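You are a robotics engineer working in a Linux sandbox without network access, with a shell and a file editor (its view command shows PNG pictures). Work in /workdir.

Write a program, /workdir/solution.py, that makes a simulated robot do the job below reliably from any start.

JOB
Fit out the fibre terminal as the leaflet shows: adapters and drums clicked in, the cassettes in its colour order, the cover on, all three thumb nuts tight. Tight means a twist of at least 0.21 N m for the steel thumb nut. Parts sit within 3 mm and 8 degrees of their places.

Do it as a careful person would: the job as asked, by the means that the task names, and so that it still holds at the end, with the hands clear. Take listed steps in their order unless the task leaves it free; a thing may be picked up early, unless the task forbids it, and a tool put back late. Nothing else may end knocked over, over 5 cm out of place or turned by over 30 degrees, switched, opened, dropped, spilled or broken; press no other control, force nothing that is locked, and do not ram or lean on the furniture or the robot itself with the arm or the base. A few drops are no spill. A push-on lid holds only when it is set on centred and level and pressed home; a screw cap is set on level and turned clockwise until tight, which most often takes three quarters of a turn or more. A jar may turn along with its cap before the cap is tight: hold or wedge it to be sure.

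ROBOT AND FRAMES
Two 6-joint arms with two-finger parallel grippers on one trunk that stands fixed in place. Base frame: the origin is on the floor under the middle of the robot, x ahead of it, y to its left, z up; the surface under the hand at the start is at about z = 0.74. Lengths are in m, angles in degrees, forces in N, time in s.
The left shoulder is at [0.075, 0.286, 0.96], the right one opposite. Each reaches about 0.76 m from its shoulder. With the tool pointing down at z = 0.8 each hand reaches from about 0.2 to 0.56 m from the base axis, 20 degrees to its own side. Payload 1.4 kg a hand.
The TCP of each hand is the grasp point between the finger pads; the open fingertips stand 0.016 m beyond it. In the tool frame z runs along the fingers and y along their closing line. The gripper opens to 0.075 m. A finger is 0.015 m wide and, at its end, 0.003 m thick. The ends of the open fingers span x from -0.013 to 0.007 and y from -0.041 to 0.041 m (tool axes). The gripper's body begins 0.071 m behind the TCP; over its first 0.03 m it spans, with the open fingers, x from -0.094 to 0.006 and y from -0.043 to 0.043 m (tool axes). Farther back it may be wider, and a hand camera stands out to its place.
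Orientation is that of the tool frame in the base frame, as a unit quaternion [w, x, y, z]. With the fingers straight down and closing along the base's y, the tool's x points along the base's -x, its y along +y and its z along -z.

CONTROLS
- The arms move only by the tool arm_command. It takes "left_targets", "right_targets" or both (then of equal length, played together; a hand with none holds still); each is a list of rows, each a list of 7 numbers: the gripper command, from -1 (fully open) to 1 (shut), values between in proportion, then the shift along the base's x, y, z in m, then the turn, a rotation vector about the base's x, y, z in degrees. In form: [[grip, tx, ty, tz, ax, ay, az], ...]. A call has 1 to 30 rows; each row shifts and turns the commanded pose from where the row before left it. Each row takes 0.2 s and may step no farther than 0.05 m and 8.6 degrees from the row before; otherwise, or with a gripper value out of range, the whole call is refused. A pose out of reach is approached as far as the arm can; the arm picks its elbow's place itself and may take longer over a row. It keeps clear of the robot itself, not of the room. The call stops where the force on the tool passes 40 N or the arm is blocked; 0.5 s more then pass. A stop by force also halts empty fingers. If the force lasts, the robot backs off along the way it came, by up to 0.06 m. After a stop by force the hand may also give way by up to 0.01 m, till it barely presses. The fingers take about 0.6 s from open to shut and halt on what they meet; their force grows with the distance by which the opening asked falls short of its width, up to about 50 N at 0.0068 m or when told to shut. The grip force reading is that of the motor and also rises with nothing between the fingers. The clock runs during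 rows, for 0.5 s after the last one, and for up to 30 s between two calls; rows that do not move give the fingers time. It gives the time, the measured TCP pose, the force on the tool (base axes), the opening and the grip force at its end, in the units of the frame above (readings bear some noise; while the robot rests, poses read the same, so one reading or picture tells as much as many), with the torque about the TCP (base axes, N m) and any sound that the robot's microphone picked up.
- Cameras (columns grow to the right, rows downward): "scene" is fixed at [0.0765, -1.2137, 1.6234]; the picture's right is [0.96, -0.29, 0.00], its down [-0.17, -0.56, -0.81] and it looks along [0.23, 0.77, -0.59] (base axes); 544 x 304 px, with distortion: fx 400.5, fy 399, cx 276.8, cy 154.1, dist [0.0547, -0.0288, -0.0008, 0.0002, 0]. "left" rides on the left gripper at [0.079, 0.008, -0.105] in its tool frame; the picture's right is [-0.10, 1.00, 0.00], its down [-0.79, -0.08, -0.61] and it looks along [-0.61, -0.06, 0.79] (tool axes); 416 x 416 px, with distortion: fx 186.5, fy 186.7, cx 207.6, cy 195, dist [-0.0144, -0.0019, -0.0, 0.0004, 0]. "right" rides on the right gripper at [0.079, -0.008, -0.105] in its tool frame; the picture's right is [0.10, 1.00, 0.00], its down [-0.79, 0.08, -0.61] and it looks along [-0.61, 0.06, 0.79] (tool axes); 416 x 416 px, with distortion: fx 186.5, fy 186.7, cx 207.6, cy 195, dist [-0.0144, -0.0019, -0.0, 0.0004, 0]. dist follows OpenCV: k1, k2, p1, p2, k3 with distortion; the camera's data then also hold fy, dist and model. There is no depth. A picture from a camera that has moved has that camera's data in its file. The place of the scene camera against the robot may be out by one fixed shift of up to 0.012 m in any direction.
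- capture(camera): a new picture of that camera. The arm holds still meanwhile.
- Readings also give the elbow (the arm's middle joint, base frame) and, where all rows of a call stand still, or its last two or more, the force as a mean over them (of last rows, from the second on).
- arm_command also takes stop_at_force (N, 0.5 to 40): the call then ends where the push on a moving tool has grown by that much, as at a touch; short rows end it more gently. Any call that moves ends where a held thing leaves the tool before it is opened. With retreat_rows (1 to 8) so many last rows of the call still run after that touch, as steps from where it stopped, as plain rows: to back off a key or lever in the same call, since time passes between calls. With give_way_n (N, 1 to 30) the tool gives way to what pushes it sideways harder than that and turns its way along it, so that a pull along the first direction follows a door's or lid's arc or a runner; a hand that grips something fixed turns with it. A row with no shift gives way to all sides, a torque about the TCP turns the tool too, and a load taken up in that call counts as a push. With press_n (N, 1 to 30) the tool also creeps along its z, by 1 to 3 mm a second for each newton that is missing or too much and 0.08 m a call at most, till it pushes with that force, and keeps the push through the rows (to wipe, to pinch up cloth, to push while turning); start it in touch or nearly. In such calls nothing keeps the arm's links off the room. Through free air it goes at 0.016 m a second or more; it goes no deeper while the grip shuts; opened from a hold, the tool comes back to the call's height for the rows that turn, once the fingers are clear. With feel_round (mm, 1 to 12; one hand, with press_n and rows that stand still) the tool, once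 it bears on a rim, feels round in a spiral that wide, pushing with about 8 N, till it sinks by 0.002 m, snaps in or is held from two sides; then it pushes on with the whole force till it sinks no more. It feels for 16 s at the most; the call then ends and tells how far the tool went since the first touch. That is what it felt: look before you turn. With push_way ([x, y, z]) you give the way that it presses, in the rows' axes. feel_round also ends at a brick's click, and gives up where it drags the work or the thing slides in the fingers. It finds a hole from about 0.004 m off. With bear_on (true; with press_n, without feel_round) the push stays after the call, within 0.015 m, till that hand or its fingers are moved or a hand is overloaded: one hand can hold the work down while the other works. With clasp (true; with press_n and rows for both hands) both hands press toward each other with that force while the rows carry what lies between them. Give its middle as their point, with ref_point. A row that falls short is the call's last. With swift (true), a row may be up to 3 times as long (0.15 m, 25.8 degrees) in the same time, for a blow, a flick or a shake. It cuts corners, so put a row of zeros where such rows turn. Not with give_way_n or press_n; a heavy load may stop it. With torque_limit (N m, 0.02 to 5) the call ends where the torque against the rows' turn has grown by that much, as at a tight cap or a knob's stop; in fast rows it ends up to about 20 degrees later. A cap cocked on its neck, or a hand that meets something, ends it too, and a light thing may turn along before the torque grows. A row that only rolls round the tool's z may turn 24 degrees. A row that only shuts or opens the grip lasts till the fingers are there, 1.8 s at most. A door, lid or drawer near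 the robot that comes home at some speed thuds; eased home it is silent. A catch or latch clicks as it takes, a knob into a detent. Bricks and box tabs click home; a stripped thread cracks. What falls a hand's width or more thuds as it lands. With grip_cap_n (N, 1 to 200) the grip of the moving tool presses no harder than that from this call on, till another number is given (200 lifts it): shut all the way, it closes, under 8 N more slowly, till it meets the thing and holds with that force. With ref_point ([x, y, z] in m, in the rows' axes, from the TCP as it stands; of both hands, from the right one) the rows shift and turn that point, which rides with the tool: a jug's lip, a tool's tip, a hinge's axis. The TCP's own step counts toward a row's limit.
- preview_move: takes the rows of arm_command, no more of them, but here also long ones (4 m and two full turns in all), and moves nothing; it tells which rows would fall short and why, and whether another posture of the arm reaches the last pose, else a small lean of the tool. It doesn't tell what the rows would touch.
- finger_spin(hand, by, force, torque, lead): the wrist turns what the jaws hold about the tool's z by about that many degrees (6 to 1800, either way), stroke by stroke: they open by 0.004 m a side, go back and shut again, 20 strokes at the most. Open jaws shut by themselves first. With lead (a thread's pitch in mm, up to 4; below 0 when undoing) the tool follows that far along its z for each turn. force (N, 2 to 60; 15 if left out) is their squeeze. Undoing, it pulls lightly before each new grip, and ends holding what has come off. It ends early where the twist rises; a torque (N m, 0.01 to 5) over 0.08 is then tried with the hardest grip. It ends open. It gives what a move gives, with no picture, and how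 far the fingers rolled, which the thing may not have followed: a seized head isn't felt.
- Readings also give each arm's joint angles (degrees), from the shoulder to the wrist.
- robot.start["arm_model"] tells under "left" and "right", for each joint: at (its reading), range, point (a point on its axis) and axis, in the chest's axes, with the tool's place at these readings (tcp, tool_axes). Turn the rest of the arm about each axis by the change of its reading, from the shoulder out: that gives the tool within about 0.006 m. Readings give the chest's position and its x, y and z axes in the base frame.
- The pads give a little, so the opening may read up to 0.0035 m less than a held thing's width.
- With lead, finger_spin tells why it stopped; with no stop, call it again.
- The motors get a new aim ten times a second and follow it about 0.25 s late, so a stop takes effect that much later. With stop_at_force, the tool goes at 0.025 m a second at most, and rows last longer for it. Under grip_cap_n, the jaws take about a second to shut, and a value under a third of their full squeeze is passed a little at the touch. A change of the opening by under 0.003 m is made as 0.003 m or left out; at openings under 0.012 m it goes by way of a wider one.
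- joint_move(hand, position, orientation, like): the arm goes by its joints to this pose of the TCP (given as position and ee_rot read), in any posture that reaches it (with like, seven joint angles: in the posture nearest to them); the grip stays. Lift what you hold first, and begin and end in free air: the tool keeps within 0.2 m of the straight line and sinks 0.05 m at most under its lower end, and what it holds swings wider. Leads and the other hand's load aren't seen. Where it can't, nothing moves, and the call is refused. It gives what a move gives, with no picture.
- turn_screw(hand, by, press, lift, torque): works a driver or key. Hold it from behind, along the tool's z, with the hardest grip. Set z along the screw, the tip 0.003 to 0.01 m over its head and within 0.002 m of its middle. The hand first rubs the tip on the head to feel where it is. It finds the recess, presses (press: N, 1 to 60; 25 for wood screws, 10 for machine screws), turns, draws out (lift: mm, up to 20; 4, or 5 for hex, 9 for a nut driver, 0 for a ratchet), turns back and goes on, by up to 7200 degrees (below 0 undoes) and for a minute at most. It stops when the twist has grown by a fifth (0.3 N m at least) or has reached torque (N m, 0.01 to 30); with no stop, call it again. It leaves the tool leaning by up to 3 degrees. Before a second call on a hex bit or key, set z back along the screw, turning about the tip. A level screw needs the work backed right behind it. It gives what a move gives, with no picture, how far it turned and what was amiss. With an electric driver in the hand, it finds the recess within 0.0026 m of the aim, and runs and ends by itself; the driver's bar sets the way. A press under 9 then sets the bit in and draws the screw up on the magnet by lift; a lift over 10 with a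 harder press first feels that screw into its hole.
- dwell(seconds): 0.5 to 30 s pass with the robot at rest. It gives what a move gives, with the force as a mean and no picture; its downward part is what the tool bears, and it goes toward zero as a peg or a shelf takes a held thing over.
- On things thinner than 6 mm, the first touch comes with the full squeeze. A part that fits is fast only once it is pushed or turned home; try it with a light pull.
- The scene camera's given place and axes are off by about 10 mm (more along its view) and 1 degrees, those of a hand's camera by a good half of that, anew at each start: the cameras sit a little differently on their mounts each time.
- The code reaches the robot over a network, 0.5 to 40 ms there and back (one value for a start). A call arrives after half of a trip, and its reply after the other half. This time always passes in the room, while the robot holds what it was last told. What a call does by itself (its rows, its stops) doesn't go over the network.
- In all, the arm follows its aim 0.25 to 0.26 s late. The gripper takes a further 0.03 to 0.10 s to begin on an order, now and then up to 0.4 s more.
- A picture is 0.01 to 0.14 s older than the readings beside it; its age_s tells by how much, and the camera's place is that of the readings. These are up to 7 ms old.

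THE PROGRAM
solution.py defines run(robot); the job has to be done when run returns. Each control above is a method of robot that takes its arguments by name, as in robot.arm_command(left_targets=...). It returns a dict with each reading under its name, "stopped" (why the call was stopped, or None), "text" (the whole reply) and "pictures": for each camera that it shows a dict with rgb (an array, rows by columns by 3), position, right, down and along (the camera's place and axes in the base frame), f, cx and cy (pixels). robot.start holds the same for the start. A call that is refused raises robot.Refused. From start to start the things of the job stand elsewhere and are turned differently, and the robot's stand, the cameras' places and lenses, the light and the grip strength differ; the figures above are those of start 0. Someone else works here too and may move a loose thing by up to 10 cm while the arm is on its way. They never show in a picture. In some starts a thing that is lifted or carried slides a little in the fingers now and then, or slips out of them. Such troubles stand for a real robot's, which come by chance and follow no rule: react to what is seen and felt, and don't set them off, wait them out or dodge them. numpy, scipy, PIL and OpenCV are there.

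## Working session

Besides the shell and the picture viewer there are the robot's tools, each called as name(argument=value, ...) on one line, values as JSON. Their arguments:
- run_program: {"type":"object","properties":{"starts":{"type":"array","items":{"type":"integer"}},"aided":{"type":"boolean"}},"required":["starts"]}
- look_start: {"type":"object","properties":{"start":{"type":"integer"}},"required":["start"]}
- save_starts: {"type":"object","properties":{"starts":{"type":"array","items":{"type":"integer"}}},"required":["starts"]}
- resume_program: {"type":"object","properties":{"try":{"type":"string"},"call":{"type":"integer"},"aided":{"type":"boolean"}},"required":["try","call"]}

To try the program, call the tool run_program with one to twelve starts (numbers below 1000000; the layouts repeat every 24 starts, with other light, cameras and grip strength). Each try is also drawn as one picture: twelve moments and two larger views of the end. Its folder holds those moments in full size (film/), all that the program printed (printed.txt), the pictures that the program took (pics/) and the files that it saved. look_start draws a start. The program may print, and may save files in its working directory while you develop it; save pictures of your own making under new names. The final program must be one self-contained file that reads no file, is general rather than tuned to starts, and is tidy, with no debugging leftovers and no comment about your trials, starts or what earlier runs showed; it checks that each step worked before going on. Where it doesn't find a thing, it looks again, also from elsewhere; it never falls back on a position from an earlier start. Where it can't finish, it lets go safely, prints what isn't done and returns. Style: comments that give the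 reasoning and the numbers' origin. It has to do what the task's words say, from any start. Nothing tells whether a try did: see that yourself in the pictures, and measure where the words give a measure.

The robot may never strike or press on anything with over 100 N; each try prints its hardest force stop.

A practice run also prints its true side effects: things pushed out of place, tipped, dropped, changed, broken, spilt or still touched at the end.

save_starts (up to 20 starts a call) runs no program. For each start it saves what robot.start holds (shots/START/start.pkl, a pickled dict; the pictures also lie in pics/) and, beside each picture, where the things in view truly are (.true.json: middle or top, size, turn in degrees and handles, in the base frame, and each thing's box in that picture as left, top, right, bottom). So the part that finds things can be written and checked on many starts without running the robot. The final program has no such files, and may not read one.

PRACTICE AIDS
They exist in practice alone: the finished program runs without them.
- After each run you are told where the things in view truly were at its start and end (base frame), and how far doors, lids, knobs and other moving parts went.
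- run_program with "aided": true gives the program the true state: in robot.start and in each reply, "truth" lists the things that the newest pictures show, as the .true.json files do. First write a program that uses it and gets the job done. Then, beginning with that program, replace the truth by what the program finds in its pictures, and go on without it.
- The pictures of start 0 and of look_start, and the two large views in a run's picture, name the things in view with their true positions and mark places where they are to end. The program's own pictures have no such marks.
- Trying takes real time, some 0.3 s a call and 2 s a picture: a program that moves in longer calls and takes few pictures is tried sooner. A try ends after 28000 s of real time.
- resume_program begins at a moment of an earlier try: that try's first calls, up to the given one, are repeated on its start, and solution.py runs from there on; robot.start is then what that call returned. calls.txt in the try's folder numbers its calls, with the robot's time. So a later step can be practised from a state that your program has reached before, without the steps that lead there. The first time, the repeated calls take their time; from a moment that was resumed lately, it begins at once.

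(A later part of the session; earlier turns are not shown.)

```bash
cd /workdir; cat src/a_base.py src/b_shapes.py src/c_parts.py
```

```text
"""Fit out the fibre terminal in the order of its leaflet.

The arms are soft and their readings are several degrees off, so every part is
measured with a hand camera against the fingers and against the housing, by
fitting the edges of a small solid model. The last millimetre is left to the
arm's own give. Where a seat or a part is out of comfortable reach, the
housing or the part is first slid or passed to a better place.

Lengths are in mm and angles in radians unless a name or a table says degrees.
Axes are those of the robot's base, with z counted from the table top.
"""
import contextlib
import itertools
from collections import Counter, defaultdict, namedtuple

import cv2
import numpy as np
from scipy.optimize import least_squares
from scipy.sparse import csgraph, csr_matrix
from scipy.spatial.transform import Rotation

TABLE = np.array([0.0, 0.0, 740.0])  # the table top in the base frame
DEG = np.pi / 180
UP = np.array([0.0, 0.0, 1.0])


class Trouble(Exception):
    """A step did not work out; the caller may look again and retry."""


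class Stopped(Trouble):
    """The robot has ended a move early."""


# ---------------------------------------------------------------- geometry

def rot(axis, angle):
    """Turn about x, y or z (0, 1, 2); angle may be an array."""
    angle = np.asarray(angle, float)
    i, j = (axis + 1) % 3, (axis + 2) % 3
    R = np.zeros(angle.shape + (3, 3))
    R[..., axis, axis] = 1
    R[..., i, i] = R[..., j, j] = np.cos(angle)
    R[..., j, i] = np.sin(angle)
    R[..., i, j] = -np.sin(angle)
    return R


def rot_by(vector):
    return cv2.Rodrigues(np.asarray(vector, float))[0]


def rot_vector(R):
    return Rotation.from_matrix(R).as_rotvec()


def frame(p=(0, 0, 0), R=np.eye(3)):
    """Pose matrix, or a stack of them."""
    p = np.asarray(p, float)
    T = np.zeros(np.broadcast_shapes(p.shape[:-1], R.shape[:-2]) + (4, 4))
    T[..., :3, :3], T[..., :3, 3], T[..., 3, 3] = R, p, 1
    return T


def flat(x, y, yaw=0.0, z=0.0):
    """Pose of an upright thing."""
    return frame(np.stack(np.broadcast_arrays(x, y, z), -1), rot(2, yaw))


def yaw_of(T):
    return np.arctan2(T[..., 1, 0], T[..., 0, 0])


def levelled(T, z=0.0):
    return flat(T[0, 3], T[1, 3], yaw_of(T), z)


def inverse(T):
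    R = np.swapaxes(T[..., :3, :3], -1, -2)
    return frame(-(R @ T[..., :3, 3:])[..., 0], R)


def apply(T, points):
    """Carry points by a pose, or a list of points by each of many poses."""
    shift = T[:3, 3] if T.ndim == 2 else T[..., None, :3, 3]
    return np.asarray(points) @ np.swapaxes(T[..., :3, :3], -1, -2) + shift


def moved(T, shift):
    return frame(T[..., :3, 3] + shift, T[..., :3, :3])


def raised(T, height):
    return moved(T, height * UP)


def nudged(T, step):
    """T after a shift and a turn (six numbers) in its own axes."""
    return T @ frame(step[:3], rot_by(step[3:]))


def step_to(A, B):
    """The step for which nudged(A, step) is B."""
    D = inverse(A) @ B
    return np.r_[D[:3, 3], rot_vector(D[:3, :3])]


def between(A, B, share):
    return nudged(A, share * step_to(A, B))


def apart(A, B):
    """Distance of two poses in plan view."""
    return np.hypot(A[..., 0, 3] - B[..., 0, 3], A[..., 1, 3] - B[..., 1, 3])


def wrapped(angle, period=2 * np.pi):
    return (angle + period / 2) % period - period / 2


def span(half, step):
    n = int(round(half / step))
    return np.arange(-n, n + 1) * step


def mesh(*axes):
    return [a.ravel() for a in np.meshgrid(*axes, indexing="ij")]


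def around(pose, shifts, turns):
    """The pose shifted along x and y and turned about its vertical, in all combinations."""
    x, y, yaw = mesh(shifts, shifts, np.multiply(turns, DEG))
    return moved(flat(x, y, yaw) @ frame(R=pose[:3, :3]), pose[:3, 3])


def circle(count):
    """Level unit vectors all round."""
    return rot(2, np.arange(count) * 2 * np.pi / count)[..., 0]


# -------------------------------------------------------------- kinematics

# Link offsets and ranges of robot.start["arm_model"], restated with all joints
# at zero when the arm points straight up and with the right arm's senses.
SHOULDERS = {"left": np.array([60.0, 300, 220]), "right": np.array([60.0, -300, 220])}
AXES = (2, 1, 1, 1, 0, 2)
LINKS = np.array([[0, 0, 0], [20, 0, 0], [0, 0, 264], [-60, 0, 245], [0, 0, 74], [0, 0, 0]])
WRIST_TO_TCP = np.array([44, 0, 166.3])
UPPER_ARM, FOREARM, STRAIGHT_ELBOW = 264, np.hypot(60, 245), np.arctan2(60, 245)
RANGES = np.array([[-148, 148], [-88, 118], [2, 175], [-88, 88], [-88, 88], [-118, 118]]) * DEG


def forward(shoulder, q):
    """Tool pose at joint angles q, and its Jacobian (shift rows, then turn rows)."""
    R, p, axes, pivots = np.eye(3), shoulder, [], []
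    for angle, axis, link in zip(q, AXES, LINKS):
        p = p + R @ link
        axes.append(R[:, axis])
        pivots.append(p)
        R = R @ rot(axis, angle)
    p = p + R @ WRIST_TO_TCP
    return frame(p, R), np.vstack([np.cross(axes, p - np.array(pivots)).T, np.transpose(axes)])


def backward(shoulder, T, least_bend=0.0):
    """Joint angles (elbow up) for tool poses, and by how much the arm is too short.

    Out of reach, the wrist stays on the line from the shoulder to its place.
    """
    R = T[..., :3, :3]
    wrist = T[..., :3, 3] - R @ WRIST_TO_TCP - shoulder
    swing = np.arctan2(wrist[..., 1], wrist[..., 0])
    M = rot(2, -swing) @ R
    pitch = np.arctan2(M[..., 0, 2], M[..., 2, 2]) % (2 * np.pi)
    out = np.hypot(wrist[..., 0], wrist[..., 1]) - LINKS[1, 0] - LINKS[4, 2] * np.sin(pitch)
    up = wrist[..., 2] - LINKS[4, 2] * np.cos(pitch)
    cosine = (out ** 2 + up ** 2 - UPPER_ARM ** 2 - FOREARM ** 2) / (2 * UPPER_ARM * FOREARM)
    bend = np.maximum(np.arccos(np.clip(cosine, -1, 1)), least_bend)
    lift = np.arctan2(out, up) - np.arctan2(FOREARM * np.sin(bend), UPPER_ARM + FOREARM * np.cos(bend))
    elbow = bend + STRAIGHT_ELBOW
    q = np.stack([swing, lift, elbow, pitch - lift - elbow, -np.arcsin(np.clip(M[..., 1, 2], -1, 1)),
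                  np.arctan2(M[..., 1, 0], M[..., 1, 1])], -1)
    return q, np.hypot(out, up) - UPPER_ARM - FOREARM


def pointing(yaw, tilt, roll=0.0):
    """Tool axes with the fingers down, then tipped by tilt towards the heading yaw.

    Without roll the jaws close level and across that heading, and the camera is
    on the side that the fingers point away from.
    """
    return rot(2, yaw) @ rot(1, -np.asarray(tilt)) @ rot(2, roll) @ np.diag([-1.0, 1, -1])


# ------------------------------------------------------------------ shapes

class Shape:
    """A solid of boxes (x0, x1, y0, y1, z0, z1) and upright tubes (x, y, outer radius,
    inner radius, z0, z1), with painted lines (start, end) and points along its edges."""

    def __init__(self, boxes=(), tubes=(), lines=(), spacing=1.5):
        self.boxes = np.sort(np.array(boxes, float).reshape(-1, 3, 2), 2)
        self.tubes = np.array(tubes, float).reshape(-1, 6)
        self.spacing = spacing
        runs = []
        for box, axis in itertools.product(self.boxes, range(3)):
            for corner in itertools.product(*[b[:1] if i == axis else b for i, b in enumerate(box)]):
                runs.append(self._run(corner, corner + np.ptp(box[axis]) * np.eye(3)[axis]))
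        for x, y, outer, inner, z0, z1 in self.tubes:
            for r, z in itertools.product([r for r in (outer, inner) if r], (z0, z1)):
                a = np.linspace(0, 2 * np.pi, max(8, int(2 * np.pi * r / spacing)), endpoint=False)
                c, s = np.cos(a), np.sin(a)
                runs.append(np.c_[x + r * c, y + r * s, 0 * a + z, -s, c, 0 * a])
        runs = [r[self._is_corner(r)] for r in runs]
        self.runs = runs + [self._run(*ends) for ends in np.array(lines, float).reshape(-1, 2, 3)]
        points = np.vstack(self.runs)[:, :3]
        self.low, self.high = points.min(0), points.max(0)
        self.radius = np.hypot(points[:, 0], points[:, 1]).max()

    def _run(self, a, b):
        """Rows of (point, direction) along a straight edge."""
        a, way = np.array(a), np.subtract(b, a)
        length = np.linalg.norm(way)
        n = max(2, round(length / self.spacing))
        return np.c_[a + np.outer((np.arange(n) + 0.5) / n, way), np.tile(way / length, (n, 1))]

    def _is_corner(self, run):
        """An edge shows where one or three of the four quarters round it are solid."""
        u = np.where(abs(run[:, 5:]) > 0.9, [1.0, 0, 0], UP)
        v = np.cross(run[:, 3:], u)
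        solid = sum(self.distance(run[:, :3] + a * u + b * v) < 0 for a in (-0.2, 0.2) for b in (-0.2, 0.2))
        return solid % 2 == 1

    def distance(self, points):
        """How far points lie outside the solid (inside: below zero)."""
        p = points[..., None, :]
        nearest = np.full(points.shape[:-1], np.inf)
        if len(self.boxes):
            gaps = np.maximum(self.boxes[..., 0] - p, p - self.boxes[..., 1])
            outside = np.sqrt((np.maximum(gaps, 0) ** 2).sum(-1))
            nearest = (outside + np.minimum(gaps.max(-1), 0)).min(-1)
        if len(self.tubes):
            x, y, outer, inner, z0, z1 = self.tubes.T
            r = np.hypot(p[..., 0] - x, p[..., 1] - y)
            a = np.maximum(r - outer, np.where(inner > 0, inner - r, -np.inf))
            b = np.maximum(z0 - p[..., 2], p[..., 2] - z1)
            outside = np.hypot(np.maximum(a, 0), np.maximum(b, 0))
            nearest = np.minimum(nearest, (outside + np.minimum(np.maximum(a, b), 0)).min(-1))
        return nearest

    def hides(self, eye, points, grow=-0.1):
        """Which points the solid, grown by so much, hides from the eye."""
        way = points - eye
        way = np.where(abs(way) < 1e-6, 1e-6, way)
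        a = (self.boxes[..., 0] - grow - eye) / way[:, None]
        b = (self.boxes[..., 1] + grow - eye) / way[:, None]
        hidden = (np.maximum(np.minimum(a, b).max(2), 0) < np.minimum(np.maximum(a, b).min(2), 1)).any(1)
        _, _, outer, inner, z0, z1 = self.tubes.T
        off = eye[:2] - self.tubes[:, :2]
        A, B, C = (way[:, :2] ** 2).sum(1)[:, None], way[:, :2] @ off.T, (off ** 2).sum(1)
        root = np.sqrt(np.maximum(B * B - A * (C - (outer + grow) ** 2), 0))
        a, b = (z0 - grow - eye[2]) / way[:, 2:], (z1 + grow - eye[2]) / way[:, 2:]
        enter = np.maximum(np.maximum((-B - root) / A, np.minimum(a, b)), 0)
        leave = np.minimum(np.minimum((-B + root) / A, np.maximum(a, b)), 1)
        widest = np.maximum(C + 2 * B * enter + A * enter ** 2, C + 2 * B * leave + A * leave ** 2)
        bore = np.where(inner > 0, np.maximum(inner - grow, 0), 0)
        return hidden | ((enter < leave) & (widest > bore ** 2)).any(1)

    def edges(self, eye):
        """Points, directions and run numbers of the edges and outlines that the eye sees."""
        runs = list(self.runs)
        for x, y, r, _, z0, z1 in self.tubes:
            towards = np.arctan2(eye[1] - y, eye[0] - x)
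            aside = np.arccos(min(1, r / np.hypot(eye[0] - x, eye[1] - y)))
            for a in (towards - aside, towards + aside):
                foot = np.array([x + r * np.cos(a), y + r * np.sin(a), 0])
                runs.append(self._run(foot + z0 * UP, foot + z1 * UP))
        rows = np.vstack(runs)
        number = np.repeat(np.arange(len(runs)), [len(r) for r in runs])
        seen = ~self.hides(eye, rows[:, :3])
        return rows[seen, :3], rows[seen, 3:], number[seen]


def mirrored(box, x=True, y=True):
    """A box and its mirror images across x = 0 and y = 0."""
    return [np.multiply(box, [a, a, b, b, 1, 1]) for a in (1, -1)[:1 + x] for b in (1, -1)[:1 + y]]


def shifted(boxes, x, y):
    return [np.add(box, [x, x, y, y, 0, 0]) for box in boxes]


def rectangle(x, y, z):
    corners = [(-x, -y, z), (x, -y, z), (x, y, z), (-x, y, z)]
    return list(zip(corners, corners[1:] + corners[:1]))


# All sizes below were measured in close pictures of the hand cameras. A part's
# origin is the middle of its underside, with x along its longer side.

SLOTS = [(-75.8, 6.7)] + [(-44.3 + 37.9 * i, 13.2) for i in range(4)]  # middle, half width
RAIL_Y, STACK, CRADLE, MIDDLE_ROW, POST_X, NOTCHES = -55, (-55, 47), (62, 47), -8, 113, (-70, 0, 70)
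HALF_X, HALF_Y, WALL, RIM, FLOOR = 130, 105, 3.4, 32.8, 3.1
LID = 33.6  # the cover's top, over its own rim
HANDLE = (-34.5, 34.5, -6.7, 6.7, LID, 57.3)
FINGERTIPS = np.array([[-6.5, 0, 16], [6.5, 0, 16]])  # the ends of a finger's edge, in tool axes


def housing_solids():
    """Boxes and tubes of the housing without its floor; -y is the notched front."""
    inner_x, inner_y = HALF_X - WALL, HALF_Y - WALL
    boxes = mirrored((inner_x, HALF_X, -HALF_Y, HALF_Y, FLOOR, RIM), y=False)
    boxes += [(-inner_x, inner_x, inner_y, HALF_Y, FLOOR, RIM), (-inner_x, inner_x, -HALF_Y, -inner_y, FLOOR, 11)]
    ends = [-inner_x] + [x + side for x in NOTCHES for side in (-11, 11)] + [inner_x]
    boxes += [(a, b, -HALF_Y, -inner_y, 11, RIM) for a, b in zip(ends[::2], ends[1::2])]
    rail = [(-94, 94, -8, 8, FLOOR, 17)]
    ends = [-94] + [x + side * half for x, half in SLOTS for side in (-1, 1)] + [94]
    for a, b in zip(ends[::2], ends[1::2]):
        rail += mirrored((a, b, 1.7, 8, 17, 24), x=False)
    cradle = [(-36, 36, -20, 20, FLOOR, 9)] + mirrored((40.4, 44.8, -16, 16, FLOOR, 15.5), y=False)
    cradle += mirrored((30, 40, 25.3, 30, FLOOR, 15.7))
    tubes = [(*STACK, 2.7, 0, FLOOR, 46.6), (0, MIDDLE_ROW, 14.6, 11.6, FLOOR, 9)]
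    for side in (-1, 1):
        tubes += [(STACK[0] + side * 38, STACK[1], 2.7, 0, FLOOR, 42.8), (side * 62, MIDDLE_ROW, 4.8, 0, FLOOR, 18.5),
                  (side * POST_X, 0, 8, 0, FLOOR, 63), (side * POST_X, 0, 2.7, 0, 63, 74)]
    return boxes + shifted(rail, 0, RAIL_Y) + shifted(cradle, *CRADLE), tubes


def adapter_shape(half, caps):
    boxes = [(-half, half, -13.7, 13.7, 0, 9)] + mirrored((half, half + 4.7, -1.5, 1.5, 0, 9), y=False)
    for x in caps:
        boxes += mirrored((x - 4.4, x + 4.4, 13.7, 18.9, 1, 8), x=False)
    return Shape(boxes, lines=[((-half, y, 9), (half, y, 9)) for y in (-4.25, 4.25)], spacing=1)


def cassette_shape():
    boxes = [(-50, 50, -28, 28, 0, 4)] + mirrored((-50, 50, 25.1, 28, 4, 9), x=False)
    boxes += mirrored((47.1, 50, -25.1, 25.1, 4, 9), y=False)
    return Shape(boxes, [(0, 0, 9.2, 3.7, 4, 8.5)] + [(x, 0, 12.5, 11.1, 4, 7.5) for x in (-29, 29)])


def grommet_shape():
    return Shape([(-10.6, 10.6, -2.1, 2.1, 0, 22)] + mirrored((-14.2, 14.2, 2.1, 7.5, 0, 22), x=False), spacing=1)


def cover_lines():
    """The cover is clear, so its edges are drawn as lines that nothing of it hides."""
    label = np.array(rectangle(30, 8, LID + 0.3))
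    return np.array([*rectangle(HALF_X - 0.8, HALF_Y - 0.8, LID), *label + [0, 87.4, 0], *label - [0, 87.4, 0]])


def housing_shape(closed):
    boxes, tubes = housing_solids()
    boxes = [(-HALF_X, HALF_X, -HALF_Y, HALF_Y, 0, FLOOR), *boxes] + [np.add(HANDLE, [0, 0, 0, 0, RIM, RIM])] * closed
    return Shape(boxes, tubes, cover_lines() + RIM * UP if closed else (), spacing=2.5)


def patch(xs, ys, z):
    return np.transpose(mesh(xs, ys, [z]))


def disc(radius, z):
    return np.vstack([[0, 0, 0], circle(8) * radius / 2, circle(8) * radius]) + z * UP


# Degrees about the jaws' closing line. At 52 the camera would be as low as the fingertips.
TILTS = (-8, 0, 8, 16, 22, 28, 35, 42, 49)


class Hold:
    """A way to hold a part: across width, with the fingers ending tip above its underside.

    It has one tool pose (in the part's axes) for each heading that the part's symmetry
    makes alike. A rough hold is off the middle, or steep, and only serves to fetch the part.
    """

    def __init__(self, width, tip, tilt, headings, at=(0, 0), turn=0, rough=False):
        self.width, self.tip, self.tilt, self.turn = width, tip, tilt, turn
        self.rough = rough or tilt > 35
        R = pointing(0, tilt * DEG)
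        # The middle of the pads' ends comes over the place, their lowest corner to tip.
        position = -R @ [0, 0, 11]
        position[2] = tip - (FINGERTIPS @ R.T)[:, 2].min()
        self.headings = np.multiply(headings, DEG)
        self.pose = flat(*at, turn * DEG) @ frame(position, R)
        self.poses = flat(0, 0, self.headings) @ self.pose


class Kind:
    """A sort of thing. Its marks are points of known colour, the most telling first. Each of
    its grasps is (width, tip, place, turn), the first being the one by which it is fitted.
    Shut fingertips press it home at its button, and draw it along by one of its handles."""

    def __init__(self, name, count, shape, marks=(), grasps=(), hull=None, button=None, handles=None):
        self.name, self.count, self.shape, self.marks = name, count, shape, marks
        self.round = not len(shape.boxes)
        self.height, self.radius = shape.high[2], shape.radius
        self.button = np.array(button or (0, 0, self.height))
        self.handles = np.array(handles or [self.button])
        self.hull = hull or (shape if self.round else Shape([np.c_[shape.low, shape.high]], spacing=20))
        self.corners = np.array(list(itertools.product(*np.c_[shape.low, shape.high])))
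        self.half = shape.high[:2]
        sides = [np.linspace(a, b, int(np.linalg.norm(np.subtract(b, a)) / 12) + 2) for a, b in rectangle(*self.half, 0)]
        self.outline = circle(12) * self.radius if self.round else np.vstack(sides)
        headings = range(0, 360, 15 if self.round else 180)
        self.holds = [Hold(width, tip, tilt, headings, *place, rough=i > 0)
                      for i, (width, tip, *place) in enumerate(grasps) for tilt in TILTS]

    def beyond(self, poses, points):
        """How far, in plan view, points lie outside the footprint at each pose."""
        local = abs(apply(inverse(poses), points)[..., :2])
        if self.round:
            return np.linalg.norm(local, axis=-1) - self.radius
        x, y = np.moveaxis(local - self.half, -1, 0)
        return np.hypot(np.maximum(x, 0), np.maximum(y, 0)) + np.minimum(np.maximum(x, y), 0)


def adapter(colour, count, half, caps):
    marks = [(colour, patch(span(half - 2, 2.2), (-11, -8, 8, 11), 9)), ("pale", patch(span(half - 2, 2.2), [0], 9)),
             ("black", patch(caps, (-16.5, 16.5), 8))]
    return Kind(colour + " adapter", count, adapter_shape(half, caps), marks, [(38, 0)])


def housing():
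    """It is slid by a wall: at the corners' sides, the middles, and between the notches."""
    kind = Kind("housing", 1, housing_shape(False), hull=Shape(*housing_solids(), spacing=20))
    places = [((x, HALF_Y - WALL / 2), 0) for x in (-100, -35, 35, 100)] + [((HALF_X - WALL / 2, y), 90) for y in (-65, 65)]
    kind.holds = [Hold(WALL, 16, tilt, (0, 180), at, turn + flip)
                  for at, turn in places for flip in (0, 180) for tilt in (0, 16, 28)]
    return kind


HOUSING = housing()
SINGLE, TWIN = adapter("blue", 1, 6.4, [0]), adapter("green", 4, 12.9, [-6.4, 6.4])
SPLITTER = Kind("splitter", 1, Shape([(-40, 40, -25, 25, 0, 12)], lines=rectangle(32, 10.9, 12)),
                [("pale", patch(span(29, 9.7), (-8.5, 8.5), 12)), ("black", patch(span(36, 12), (-21, -16, 16, 21), 12))],
                [(50, 0), (50, 0, (-25, 0))], handles=[(-28, 0, 12), (28, 0, 12)])
CASSETTES = [Kind(colour + " cassette", 1, cassette_shape(), [(colour, patch(span(47, 15.7), span(25, 12.5), 7))],
                  [(56, 0), (56, 0, (-35, 0))], button=(20, 18, 4), handles=[(-29, 0, 4), (29, 0, 4)])
             for colour in ("blue", "orange", "green", "brown")]  # from the bottom up, as in the leaflet
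NUT = Kind("thumb nut", 3, Shape(tubes=[(0, 0, 7, 0, 0, 5.2), (0, 0, 14, 0, 5.2, 13.5), (0, 0, 13, 0, 14.6, 15)], spacing=1),
           [("steel", disc(11, 15))], [(28, 3)], hull=Shape(tubes=[(0, 0, 14, 0, 0, 15)]))
CAPSULE = Kind("capsule", 1, Shape(tubes=[(0, 0, 11, 0, 0, 23), (0, 0, 11.2, 0, 23, 30)], spacing=1),
               [("orange", disc(8, 30))], [(22, 12)])
DRUM = Kind("drum", 2, Shape(tubes=[(0, 0, 14.5, 0, 0, 19.4), (0, 0, 16.4, 12.1, 19.4, 22)], spacing=1),
            [("yellow", disc(14, 22))], [(32, 7), (32, 13)])
GROMMET = Kind("grommet", 3, grommet_shape(), [("black", np.transpose(mesh(span(12, 6), (-5, 5), (2, 20))))],
               [(15, 6), (15, 12, (-8, 0)), (29, 12, (0, 0), 90)])
CLOSED = housing_shape(True)
COVER = Kind("cover", 1, Shape([HANDLE], lines=[*cover_lines(), *rectangle(HALF_X, HALF_Y, 0)], spacing=2),
             [("yellow", patch(span(27, 6.75), (83, 92), LID)), ("yellow", patch(span(27, 6.75), (-83, -92), LID)),
              ("pale", patch(span(30, 10), (-3, 3), 57))],
             [(14, LID + 3)], hull=Shape([(-HALF_X, HALF_X, -HALF_Y, HALF_Y, 0, LID), HANDLE], spacing=15),
             handles=[(0, -80, LID), (0, 80, LID), (-90, 0, LID), (90, 0, LID)])
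BY_HANDLE = [Hold(14, RIM + LID + 4, tilt, (0, 180)) for tilt in TILTS]  # holds on the closed housing
KINDS = [COVER, SPLITTER, *CASSETTES, TWIN, SINGLE, DRUM, CAPSULE, GROMMET, NUT]

# What stays put: the strip that the adapters lie on, the leaflet on its easel (which leans
# back by 25 degrees from its front, -y), and the beam that carries the arms.
STRIP = Kind("strip", 1, Shape([(-130, 130, -7, 7, 0, 8)], spacing=2), [("black", patch(span(126, 6), (-4, 4), 8))])
EASEL = Shape([(-225, 225, 0.36 * z - 85, 85, z, z + 40) for z in range(0, 320, 40)], spacing=200)
LEAFLET = Kind("leaflet", 1, EASEL, hull=EASEL)
TRUNK = Kind("trunk", 1, Shape([(-135, 135, -380, 380, 0, 165)], spacing=200))


class Seat:
    """Where a part belongs in the housing. Its underside meets the guides at the height
    entry. It is pressed home with push (N), or, without one, till it clicks."""

    def __init__(self, name, kind, x, y, z, entry, push=None):
        self.name, self.kind, self.pose, self.push = name, kind, frame([x, y, z]), push
        self.depth = entry - z
        self.thing, self.fast = None, False
        self.turns = 7.3  # that a nut may still need


def leaflet_steps():
    """The seats of steps 2 to 10 of the leaflet; within each list the order is free."""
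    sides = (("left", -1), ("right", 1))
    return [
        [Seat(f"adapter {i + 1}", TWIN if i else SINGLE, x, RAIL_Y, 17, 24) for i, (x, _) in enumerate(SLOTS)],
        [Seat("splitter", SPLITTER, *CRADLE, 9, 16, 10)],
        *[[Seat(kind.name, kind, *STACK, FLOOR + 9 * i, 46, 6)] for i, kind in enumerate(CASSETTES)],
        [Seat("stack nut", NUT, *STACK, FLOOR + 36, 46.6, 4)],
        [Seat("capsule", CAPSULE, 0, MIDDLE_ROW, FLOOR, 9, 8)]
        + [Seat(f"{name} drum", DRUM, 62 * side, MIDDLE_ROW, FLOOR, 18.5) for name, side in sides],
        [Seat(f"grommet {i + 1}", GROMMET, x, WALL / 2 - HALF_Y, 11, RIM, 12) for i, x in enumerate(NOTCHES)],
        [Seat("cover", COVER, 0, 0, RIM, 44, 14)],
        [Seat(f"{name} cover nut", NUT, POST_X * side, 0, RIM + LID, 74, 4) for name, side in sides],
    ]


# The hand, in tool axes. At these depths z a finger runs from its front face back
# to the given x and is so thick; measured in pictures of one hand by the other.
FINGER_Z = np.array([16, 6, -5, -12, -22, -31, -44, -52])
FINGER_BACK = np.array([-6.5, -16, -27, -35, -47, -62, -96, -96])
FINGER_THICK = np.array([2.8, 4.5, 6.4, 7.6, 11.7, 15.5, 21.5, 24])
FINGER_FRONT = 6.8
BODY = [(-96, 10, -48, 48, -101, -62), (-76, -12, -32, 32, -170, -101)]
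# The outline of a finger as its own camera sees it: x, y beyond half the opening, z.
FINGER_OUTLINE = np.array([(-39.9, 1.9, -23), (-22.8, 0.5, -5), (-5.5, 0.3, 16), (6.5, 0.3, 16),
                           (6.5, 2.8, 16), (7, 7.4, -11.5), (7.1, 11.7, -22), (7, 19.4, -40)])
TIP = frame([0, 0, 16])


def hand_pieces(opening):
    """Corner points of convex pieces that together make up the hand."""
    pieces = [list(itertools.product(*np.reshape(box, (3, 2)))) for box in BODY]
    for side in (-1, 1):
        levels = [[(x, side * (opening / 2 + y), z) for x in (FINGER_FRONT, back) for y in (0, thick)]
                  for z, back, thick in zip(FINGER_Z, FINGER_BACK, FINGER_THICK)]
        levels.append([(x, y, -70) for x, y, _ in levels[-1]])
        pieces += [lower + upper for lower, upper in zip(levels, levels[1:])]
    return np.array(pieces, float)


def hand_points(opening, mount):
    """Points over the hand's surface, closest together near the fingertips."""
    points = []
    for z in (16, 12, 7, 1, -6, -14, -23, -33, -44, -54):
        back, thick = (np.interp(-z, -FINGER_Z, table) for table in (FINGER_BACK, FINGER_THICK))
        for x in np.linspace(back, FINGER_FRONT, int((FINGER_FRONT - back) / (6 - z / 8)) + 2):
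            points += [(x, side * (opening / 2 + y), z) for side in (-1, 1) for y in (0, thick)]
    for box in BODY:
        points += itertools.product(np.linspace(*box[:2], 5), np.linspace(*box[2:4], 5), box[5:])
    # The camera is a 20 mm cube just behind its lens, on a stick from the motor.
    cube = apply(mount, list(itertools.product((-11, 0, 11), (-11, 0, 11), (-22, 0))))
    return np.vstack([points, cube, np.linspace((-12, 0, -120), cube.mean(0), 6)])
```

```bash
cd /workdir; cat src/d_vision.py
```

```text
# ---------------------------------------------------------------- pictures

# Spreads (mm, radians) of what is known about a pose before a picture is fitted.
UNKNOWN = np.array([50, 50, 50, 0.3, 0.3, 0.3])
STANDING = np.array([50, 50, 1.0, 0.004, 0.004, 1.0])
LEANING = np.array([50, 50, 1.0, 0.15, 0.15, 1.0])
TABLE_COLOUR = np.array([160.0, 183, 190])  # in white light
# What will do to know a part again from close by, where the hand shades it and steel mirrors the hand.
AKIN = dict(orange="warm", brown="warm", yellow="warm", steel="grey")


class Shot:
    """One picture of a hand camera, with the state of its arm and the known things that hide the table."""

    def __init__(self, picture, arm, clutter=()):
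        self.clutter = clutter
        self.rgb = np.ascontiguousarray(picture["rgb"])
        self.size = np.array(self.rgb.shape[1::-1])
        self.focal = np.array([picture["f"], picture["fy"]])
        self.centre = np.array([picture["cx"], picture["cy"]])
        self.lens = np.array(picture["dist"], float)
        self.arm, self.q, self.opening = arm, arm.q.copy(), arm.opening
        self.refresh()

    def refresh(self):
        """Work out the camera's place anew, from what is now known about the arm."""
        self.tool = self.arm.true_pose(self.q)
        self.pose = self.tool @ self.arm.mount
        self._fingers = self._grain = self._image = self._colours = None

    @property
    def image(self):
        if self._image is None:
            self._image = cv2.GaussianBlur(self.rgb.astype(np.float32), (0, 0), 0.6)
        return self._image

    @property
    def fingers(self):
        """Mask of the pixels that the hand itself takes up."""
        if self._fingers is None:
            mask = np.zeros(self.rgb.shape[:2], np.uint8)
            for piece in hand_pieces(self.opening):
                corners = np.clip(self.pixels(apply(self.tool, piece)), -2000, 2000)
                cv2.fillConvexPoly(mask, cv2.convexHull((corners * 8).astype(np.int32)), 1, shift=3)
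            self._fingers = cv2.dilate(mask, np.ones((3, 3))) > 0
        return self._fingers

    @property
    def grain(self):
        """Edge normals as complex numbers of twice their angle, of size near 1 at a clear edge."""
        if self._grain is None:
            gx, gy = (cv2.Sobel(self.image, -1, *d, scale=1 / 8) for d in ((1, 0), (0, 1)))
            xx, yy, xy = (cv2.GaussianBlur(g.mean(2), (0, 0), 0.5) for g in (gx * gx, gy * gy, gx * gy))
            faint = 4.0  # grey levels a pixel; the grain of a bare surface stays below it
            self._grain = (xx - yy + 2j * xy) / (xx + yy + faint ** 2) * ~self.fingers
        return self._grain

    @property
    def colours(self):
        """Masks of the colours, judged against the blue of the table to undo cast and exposure.

        The limits part the clusters that the parts' pixels form, from full glare to shade.
        """
        if self._colours is None:
            light = np.log(self.image + 10)
            ground = patch(np.arange(300, 760, 8), span(560, 8), 0)
            ground = ground[np.linalg.norm(ground - self.pose[:3, 3], axis=1) < 2 * self.pose[2, 3]]
            ground = ground[self.shows(ground, self.clutter)]
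            u, v = self.pixels(ground).astype(int).T
            r, g, b = light[v, u].T
            table = light[v, u][(b - r > 0.07) & (b - r < 0.55) & (abs(2 * g - r - b - 0.07) < 0.1) & (g > 4.5)]
            if len(table) > 150:
                self.arm.table_colour = np.median(table[table[:, 1] >= np.percentile(table[:, 1], 40)], 0)
            r, g, b = np.moveaxis(light - self.arm.table_colour, -1, 0)
            cool, lime, bright = b - r, g - (r + b) / 2, (r + g + b) / 3
            warm = cool < -0.32
            green = ~warm & (lime > 0.09 + 0.3 * np.maximum(cool, 0))
            blue = ~green & (cool > 0.03) & ((lime < 0.12 * cool - 0.045) | (cool > 0.5))
            R, G, B = np.moveaxis(np.exp(light - self.arm.table_colour) * TABLE_COLOUR, -1, 0)
            yellow = warm & (G - B > 0.62 * (R - B)) & (bright > 0.1 + 0.6 * cool)
            red, dull = (cool < -0.38) & ~yellow, bright < 0.45 * cool - 0.03
            plain = ~green & ~blue & (cool > -0.38)
            self._colours = dict(
                green=green, blue=blue, yellow=yellow, orange=red & ~dull, brown=red & dull,
                black=plain & (bright < np.where(cool < -0.06, -0.28, -0.6)),
                pale=plain & ~yellow & (cool < -0.09) & (bright > -0.28),
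                table=plain & (cool > -0.08) & (bright > -0.45))
            self._colours.update(steel=self._colours["pale"], warm=warm, grey=plain & (cool < -0.07))
        return self._colours

    def pixels(self, points):
        local = (points - self.pose[:3, 3]) @ self.pose[:3, :3]
        depth = np.maximum(local[..., 2], 1.0)
        x, y = local[..., 0] / depth, local[..., 1] / depth
        r = np.minimum(x * x + y * y, 4)
        k1, k2, p1, p2 = self.lens[:4]
        gain = 1 + k1 * r + k2 * r * r
        u = x * gain + 2 * p1 * x * y + p2 * (r + 2 * x * x)
        v = y * gain + 2 * p2 * x * y + p1 * (r + 2 * y * y)
        return np.stack([u, v], -1) * self.focal + self.centre

    def plan_view(self, xs, ys, z):
        """The picture laid on a level grid, and where the grid is in free view."""
        points = np.stack(np.broadcast_arrays(xs[:, None], ys, z), -1)
        return self.sample(self.pixels(points)), self.shows(points)

    def sample(self, uv, image=None):
        return cv2.remap(self.image if image is None else image, uv.astype(np.float32), None,
                         cv2.INTER_CUBIC, borderMode=cv2.BORDER_REPLICATE)

    def shows(self, points, others=()):
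        """Which points are in the picture and hidden neither by the hand nor by other things."""
        uv = self.pixels(points)
        seen = (uv > 2).all(-1) & (uv < self.size - 3).all(-1)
        u, v = np.rint(uv[seen]).astype(int).T
        seen[seen] = ~self.fingers[v, u]
        for shape, pose in others:
            back = inverse(pose)
            seen[seen] = ~shape.hides(apply(back, self.pose[:3, 3]), apply(back, points[seen]), 0.3)
        return seen

    def visible(self, shape, pose, others=()):
        edges = shape.edges(apply(inverse(pose), self.pose[:3, 3]))
        seen = self.shows(apply(pose, edges[0]), others)
        return [part[seen] for part in edges]

    def normals(self, pose, points, ways):
        """Pixels of edge points, the edges' normals there, and pixels per mm along them."""
        uv = self.pixels(apply(pose, points))
        along = self.pixels(apply(pose, points + ways)) - uv
        scale = np.linalg.norm(along, axis=-1) + 1e-9
        return uv, along[..., ::-1] * [-1, 1] / scale[..., None], scale

    def measure(self, pose, points, ways, runs, radius):
        """For each edge point: how far the picture's edge lies off it (pixels), the weight
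        of that finding, and how the point moves across its edge with a step of the pose."""
        uv, normal, scale = self.normals(pose, points, ways)
        offsets = span(radius + 0.5, 0.5)
        profile = self.sample(uv[:, None] + normal[:, None] * offsets[:, None])
        slope, offsets = profile[:, 2:] - profile[:, :-2], offsets[1:-1]
        # Averaging with the neighbours on the same edge brings out faint edges.
        joined = (runs[1:] == runs[:-1]).astype(np.float32)
        total = slope.copy()
        total[1:] += slope[:-1] * joined[:, None, None]
        total[:-1] += slope[1:] * joined[:, None, None]
        g = np.sqrt((total ** 2).mean(2)) / (1 + np.r_[0, joined] + np.r_[joined, 0])[:, None]
        peak = (g[:, 1:-1] >= g[:, :-2]) & (g[:, 1:-1] > np.maximum(g[:, 2:], 2))
        appeal = peak * np.sqrt(g[:, 1:-1]) * np.exp(-0.5 * (offsets[1:-1] / (0.6 * radius)) ** 2)
        best, row, found = appeal.argmax(1) + 1, np.arange(len(g)), peak.any(1)
        a, b, c = g[row, best - 1], g[row, best], g[row, best + 1]
        off = found * (offsets[best] + 0.25 * (a - c) / np.minimum(a - 2 * b + c, -1e-6))
        weight = found * np.minimum(b / 20, 1) * np.minimum(scale, 1)
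        relative = inverse(self.pose) @ pose
        local = apply(relative, points)
        pull = normal * self.focal / local[:, 2:]
        pull = np.c_[pull, -(pull * local[:, :2]).sum(1) / local[:, 2]] @ relative[:3, :3]
        return off, weight, np.c_[pull, np.cross(points, pull)]

    def fit(self, shape, pose, spread, radii=(3, 2, 2, 1.5), others=(), anchor=None):
        """The pose near the given one that lays the shape's edges on the picture's, and the
        share of its edge points that then lie within 0.8 pixel of one."""
        anchor = pose if anchor is None else anchor
        prior = np.diag(np.asarray(spread, float) ** -2)
        for i, radius in enumerate(radii):
            if i % 3 == 0:
                edges = self.visible(shape, pose, others)
            if len(edges[0]) < 12:
                return pose, 0.0
            off, weight, J = self.measure(pose, *edges, radius)
            step, back = np.zeros(6), prior @ step_to(pose, anchor)
            for width in (0.6, 0.25, 0.2, 0.2):
                w = weight / (1 + ((off - J @ step) / (radius * width)) ** 2) ** 1.5
                step = np.linalg.solve(J.T @ (J * w[:, None]) + prior, J.T @ (w * off) + back)
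            pose = nudged(pose, step)
        return pose, float(np.mean((abs(off - J @ step) < 0.8) & (weight > 0)))

    def scan(self, shape, poses, others=(), most=160):
        """How well the shape's edges agree with the picture at each of many similar poses."""
        points, ways, _ = self.visible(shape, poses[len(poses) // 2], others)
        if len(points) < 12:
            return np.zeros(len(poses))
        thinned = slice(None, None, len(points) // most + 1)
        uv, normal, _ = self.normals(poses, points[thinned], ways[thinned])
        u, v = np.moveaxis(np.clip(np.rint(uv), 0, self.size - 1).astype(int), -1, 0)
        return (self.grain[v, u] * (normal[..., 0] - 1j * normal[..., 1]) ** 2).real.mean(-1)

    def search(self, shape, poses, spread, others=(), tries=3, radii=(3, 2, 2, 1.5)):
        """Fit from the most promising of many poses; the best result and its share of edges."""
        scores = self.scan(shape, poses, others)
        corners = self.pixels(apply(poses, [shape.low, shape.high])).reshape(len(poses), -1)
        results = []
        for _ in range(tries):
            i = scores.argmax()
            results.append(self.fit(shape, poses[i], spread, radii, others))
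            scores[abs(corners - corners[i]).max(1) < 3] = -1
        return max(results, key=lambda result: result[1])


def best_oblong(field, xs, ys, half, border, yaws):
    """Pose of the oblong that holds most of a field (+1 to -1 on a level grid) and
    has least of it in a border, between the given distances, round it."""
    reach = span(np.hypot(*half) + border[1], xs[1] - xs[0])
    grid = np.stack(np.broadcast_arrays(reach[:, None], reach, 0), -1)
    found = []
    for yaw in np.multiply(yaws, DEG):
        beyond = (abs(grid @ rot(2, yaw))[..., :2] - half).max(-1)
        inside, outside = beyond < 0, (beyond > border[0]) & (beyond < border[1])
        kernel = inside / inside.sum() - 0.7 * outside / outside.sum()
        score = cv2.filter2D(field.astype(np.float32), -1, kernel.astype(np.float32), borderType=cv2.BORDER_CONSTANT)
        i, j = np.unravel_index(score.argmax(), score.shape)
        found.append((score[i, j], xs[i], ys[j], yaw))
    return flat(*max(found)[1:])


def find_housing(shot):
    """The housing's pose in a picture from above, or None.

    It is sought as a pale, colourless oblong on the blue table; the fit of its
    inner ribs and pins then tells it from the leaflet and shows how it is turned.
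    """
    xs, ys = np.arange(200, 900, 6), np.arange(-500, 500, 6)
    view, seen = shot.plan_view(xs, ys, 15)
    blueness = (view[..., 2] - view[..., 0]) / (view.mean(-1) + 10)
    pale = (blueness < np.percentile(blueness[seen], 75) / 3) & (view.min(-1) > 90)
    pale &= np.hypot(xs[:, None] - shot.pose[0, 3], ys - shot.pose[1, 3]) < 1.3 * shot.pose[2, 3] + 150
    guess = best_oblong(np.where(pale, 1, -1) * seen * (xs[:, None] < 800), xs, ys, HOUSING.half, (5, 25), range(0, 180, 6))
    results = [refind_housing(shot, guess @ flat(0, 0, quarter * 90 * DEG), 25, tries=2) for quarter in range(4)]
    # Before calibration the table may seem tipped by 6 degrees and 25 mm too high or low.
    doubts = [sign * size * np.eye(6)[i] for i, size in ((2, 15), (3, 5 * DEG), (4, 5 * DEG)) for sign in (1, -1)]
    for doubt, (pose, _) in itertools.product(doubts, list(results)):
        if max(share for _, share in results) < 0.75:
            results.append(refind_housing(shot, slid_along_view(shot, pose, doubt), 10, tries=1))
    pose, share = max(results, key=lambda result: result[1])
    DEV.fit(shot, 'housing', pose, share, 'find')  #dbg
    return pose if share > 0.7 else None


def slid_along_view(shot, pose, step):
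    """The pose after a step, put back on its line of sight."""
    eye, changed = shot.pose[:3, 3], nudged(pose, step)
    sight = pose[:3, 3] - eye
    return frame(eye + sight * (changed[2, 3] - eye[2]) / sight[2], changed[:3, :3])


def refind_housing(shot, guess, reach, others=(), tries=3, shape=HOUSING.shape):
    """Fit the housing within reach (mm) and reach / 4 degrees of a guess, however it is tipped."""
    poses = around(guess, span(reach, 2.5), span(reach / 4, 1.5))
    return shot.search(shape, poses, UNKNOWN, others, tries, (6, 5, 4, 3, 2, 2, 1.5))


def paint_match(shot, kind, poses, others=(), akin=False):
    """How well the kind's colours lie at each pose, up to 1, and whether it would be in view.

    Its marks should show their colours, and a border round the first should not.
    """
    def hits(colour, points):
        points = apply(poses, points)
        seen = shot.shows(points, others)
        u, v = np.moveaxis(np.rint(shot.pixels(points) * seen[..., None]).astype(int), -1, 0)
        return np.array([shot.colours[AKIN.get(colour, colour) if akin else colour][v, u] & seen, seen])

    def share(hit, seen):
        return hit.sum(1) / np.maximum(seen.sum(1), 1), seen.mean(1)

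    colour, points = kind.marks[0]
    ways = circle(24) if kind.round else circle(24) / abs(circle(24)).max(1, keepdims=True)
    border = (points.mean(0) + ways * (np.ptp(points, axis=0) / 2 + 7)) * [1, 1, 0]
    top, foot = (hits(colour, border + (LID if kind is COVER else z) * UP) for z in (kind.height, 0))
    # On the camera's side the part's flank shows, so there the border lies at its foot.
    # From close by it is less clear which side that is, and both heights have to agree.
    middle = apply(poses, [points.mean(0)])
    facing = ((apply(poses, border) - middle) * (shot.pose[:3, 3] - middle))[..., :2].sum(-1) > 0
    spill, border_seen = share(*(top & foot if akin else np.where(facing, foot, top)))
    shares, seen = np.array([share(*hits(colour, points)) for colour, points in kind.marks]).transpose(1, 0, 2)
    return (shares[0] + shares.mean(0)) / 2 - 2 * spill, (seen.min(0) > 0.5) & (seen[0] > 0.8) & (border_seen > 0.6)


def best_painted(shot, kind, poses, others=(), akin=False):
    """The middle one of the poses at which the kind's colours lie best, and its match."""
    match = paint_match(shot, kind, poses, others, akin)[0]
    best = np.flatnonzero(match > match.max() - 0.03)
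    corners = apply(poses[best], kind.corners).reshape(len(best), -1)
    i = best[np.linalg.norm(corners - corners.mean(0), axis=1).argmin()]
    return poses[i], match[i]


def spot(shot, kind, z, others=()):
    """Poses at the height z where the picture shows the kind's colours, with their matches."""
    colour, points = kind.marks[0]
    middle = points.mean(0)
    size = np.sqrt(np.prod(np.ptp(points[:, :2], axis=0) + 4))
    reach = span(max(1.3 * shot.pose[2, 3], 280), 2)
    xs, ys = (shot.pose[i, 3] + reach for i in (0, 1))
    grid = np.stack(np.broadcast_arrays(xs[:, None], ys, z + middle[2]), -1)
    mask = shot.sample(shot.pixels(grid), shot.colours[colour].astype(np.float32)) * shot.shows(grid)
    blobs = cv2.GaussianBlur(mask, (0, 0), size / 7) - 0.8 * cv2.GaussianBlur(mask, (0, 0), size / 3.5)
    peaks = np.argwhere((blobs == cv2.dilate(blobs, np.ones((9, 9)))) & (blobs > 0.2))
    found = []
    for i, j in sorted(peaks, key=lambda peak: -blobs[tuple(peak)])[:2 * kind.count + 8]:
        turns = [0] if kind.round else span(175, 7) if kind is COVER else span(85, 15)
        step = max(3, size / 10)
        poses = around(flat(xs[i], ys[j], 0, z), span(max(3 * step, 11), step), turns) @ frame(-middle * [1, 1, 0])
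        pose, match = best_painted(shot, kind, poses)
        if match > 0.2:
            poses = around(pose, span(step, step / 3), [0] if kind.round else span(12, 3))
            pose = best_painted(shot, kind, poses)[0]
            match, seen = paint_match(shot, kind, pose[None], others)
            found += [(match[0], pose)] if seen[0] and match[0] > 0.35 else []
    found.sort(key=lambda spot: -spot[0])
    return [spot for i, spot in enumerate(found) if all(apart(spot[1], p) > 1.4 * kind.radius for _, p in found[:i])]
```

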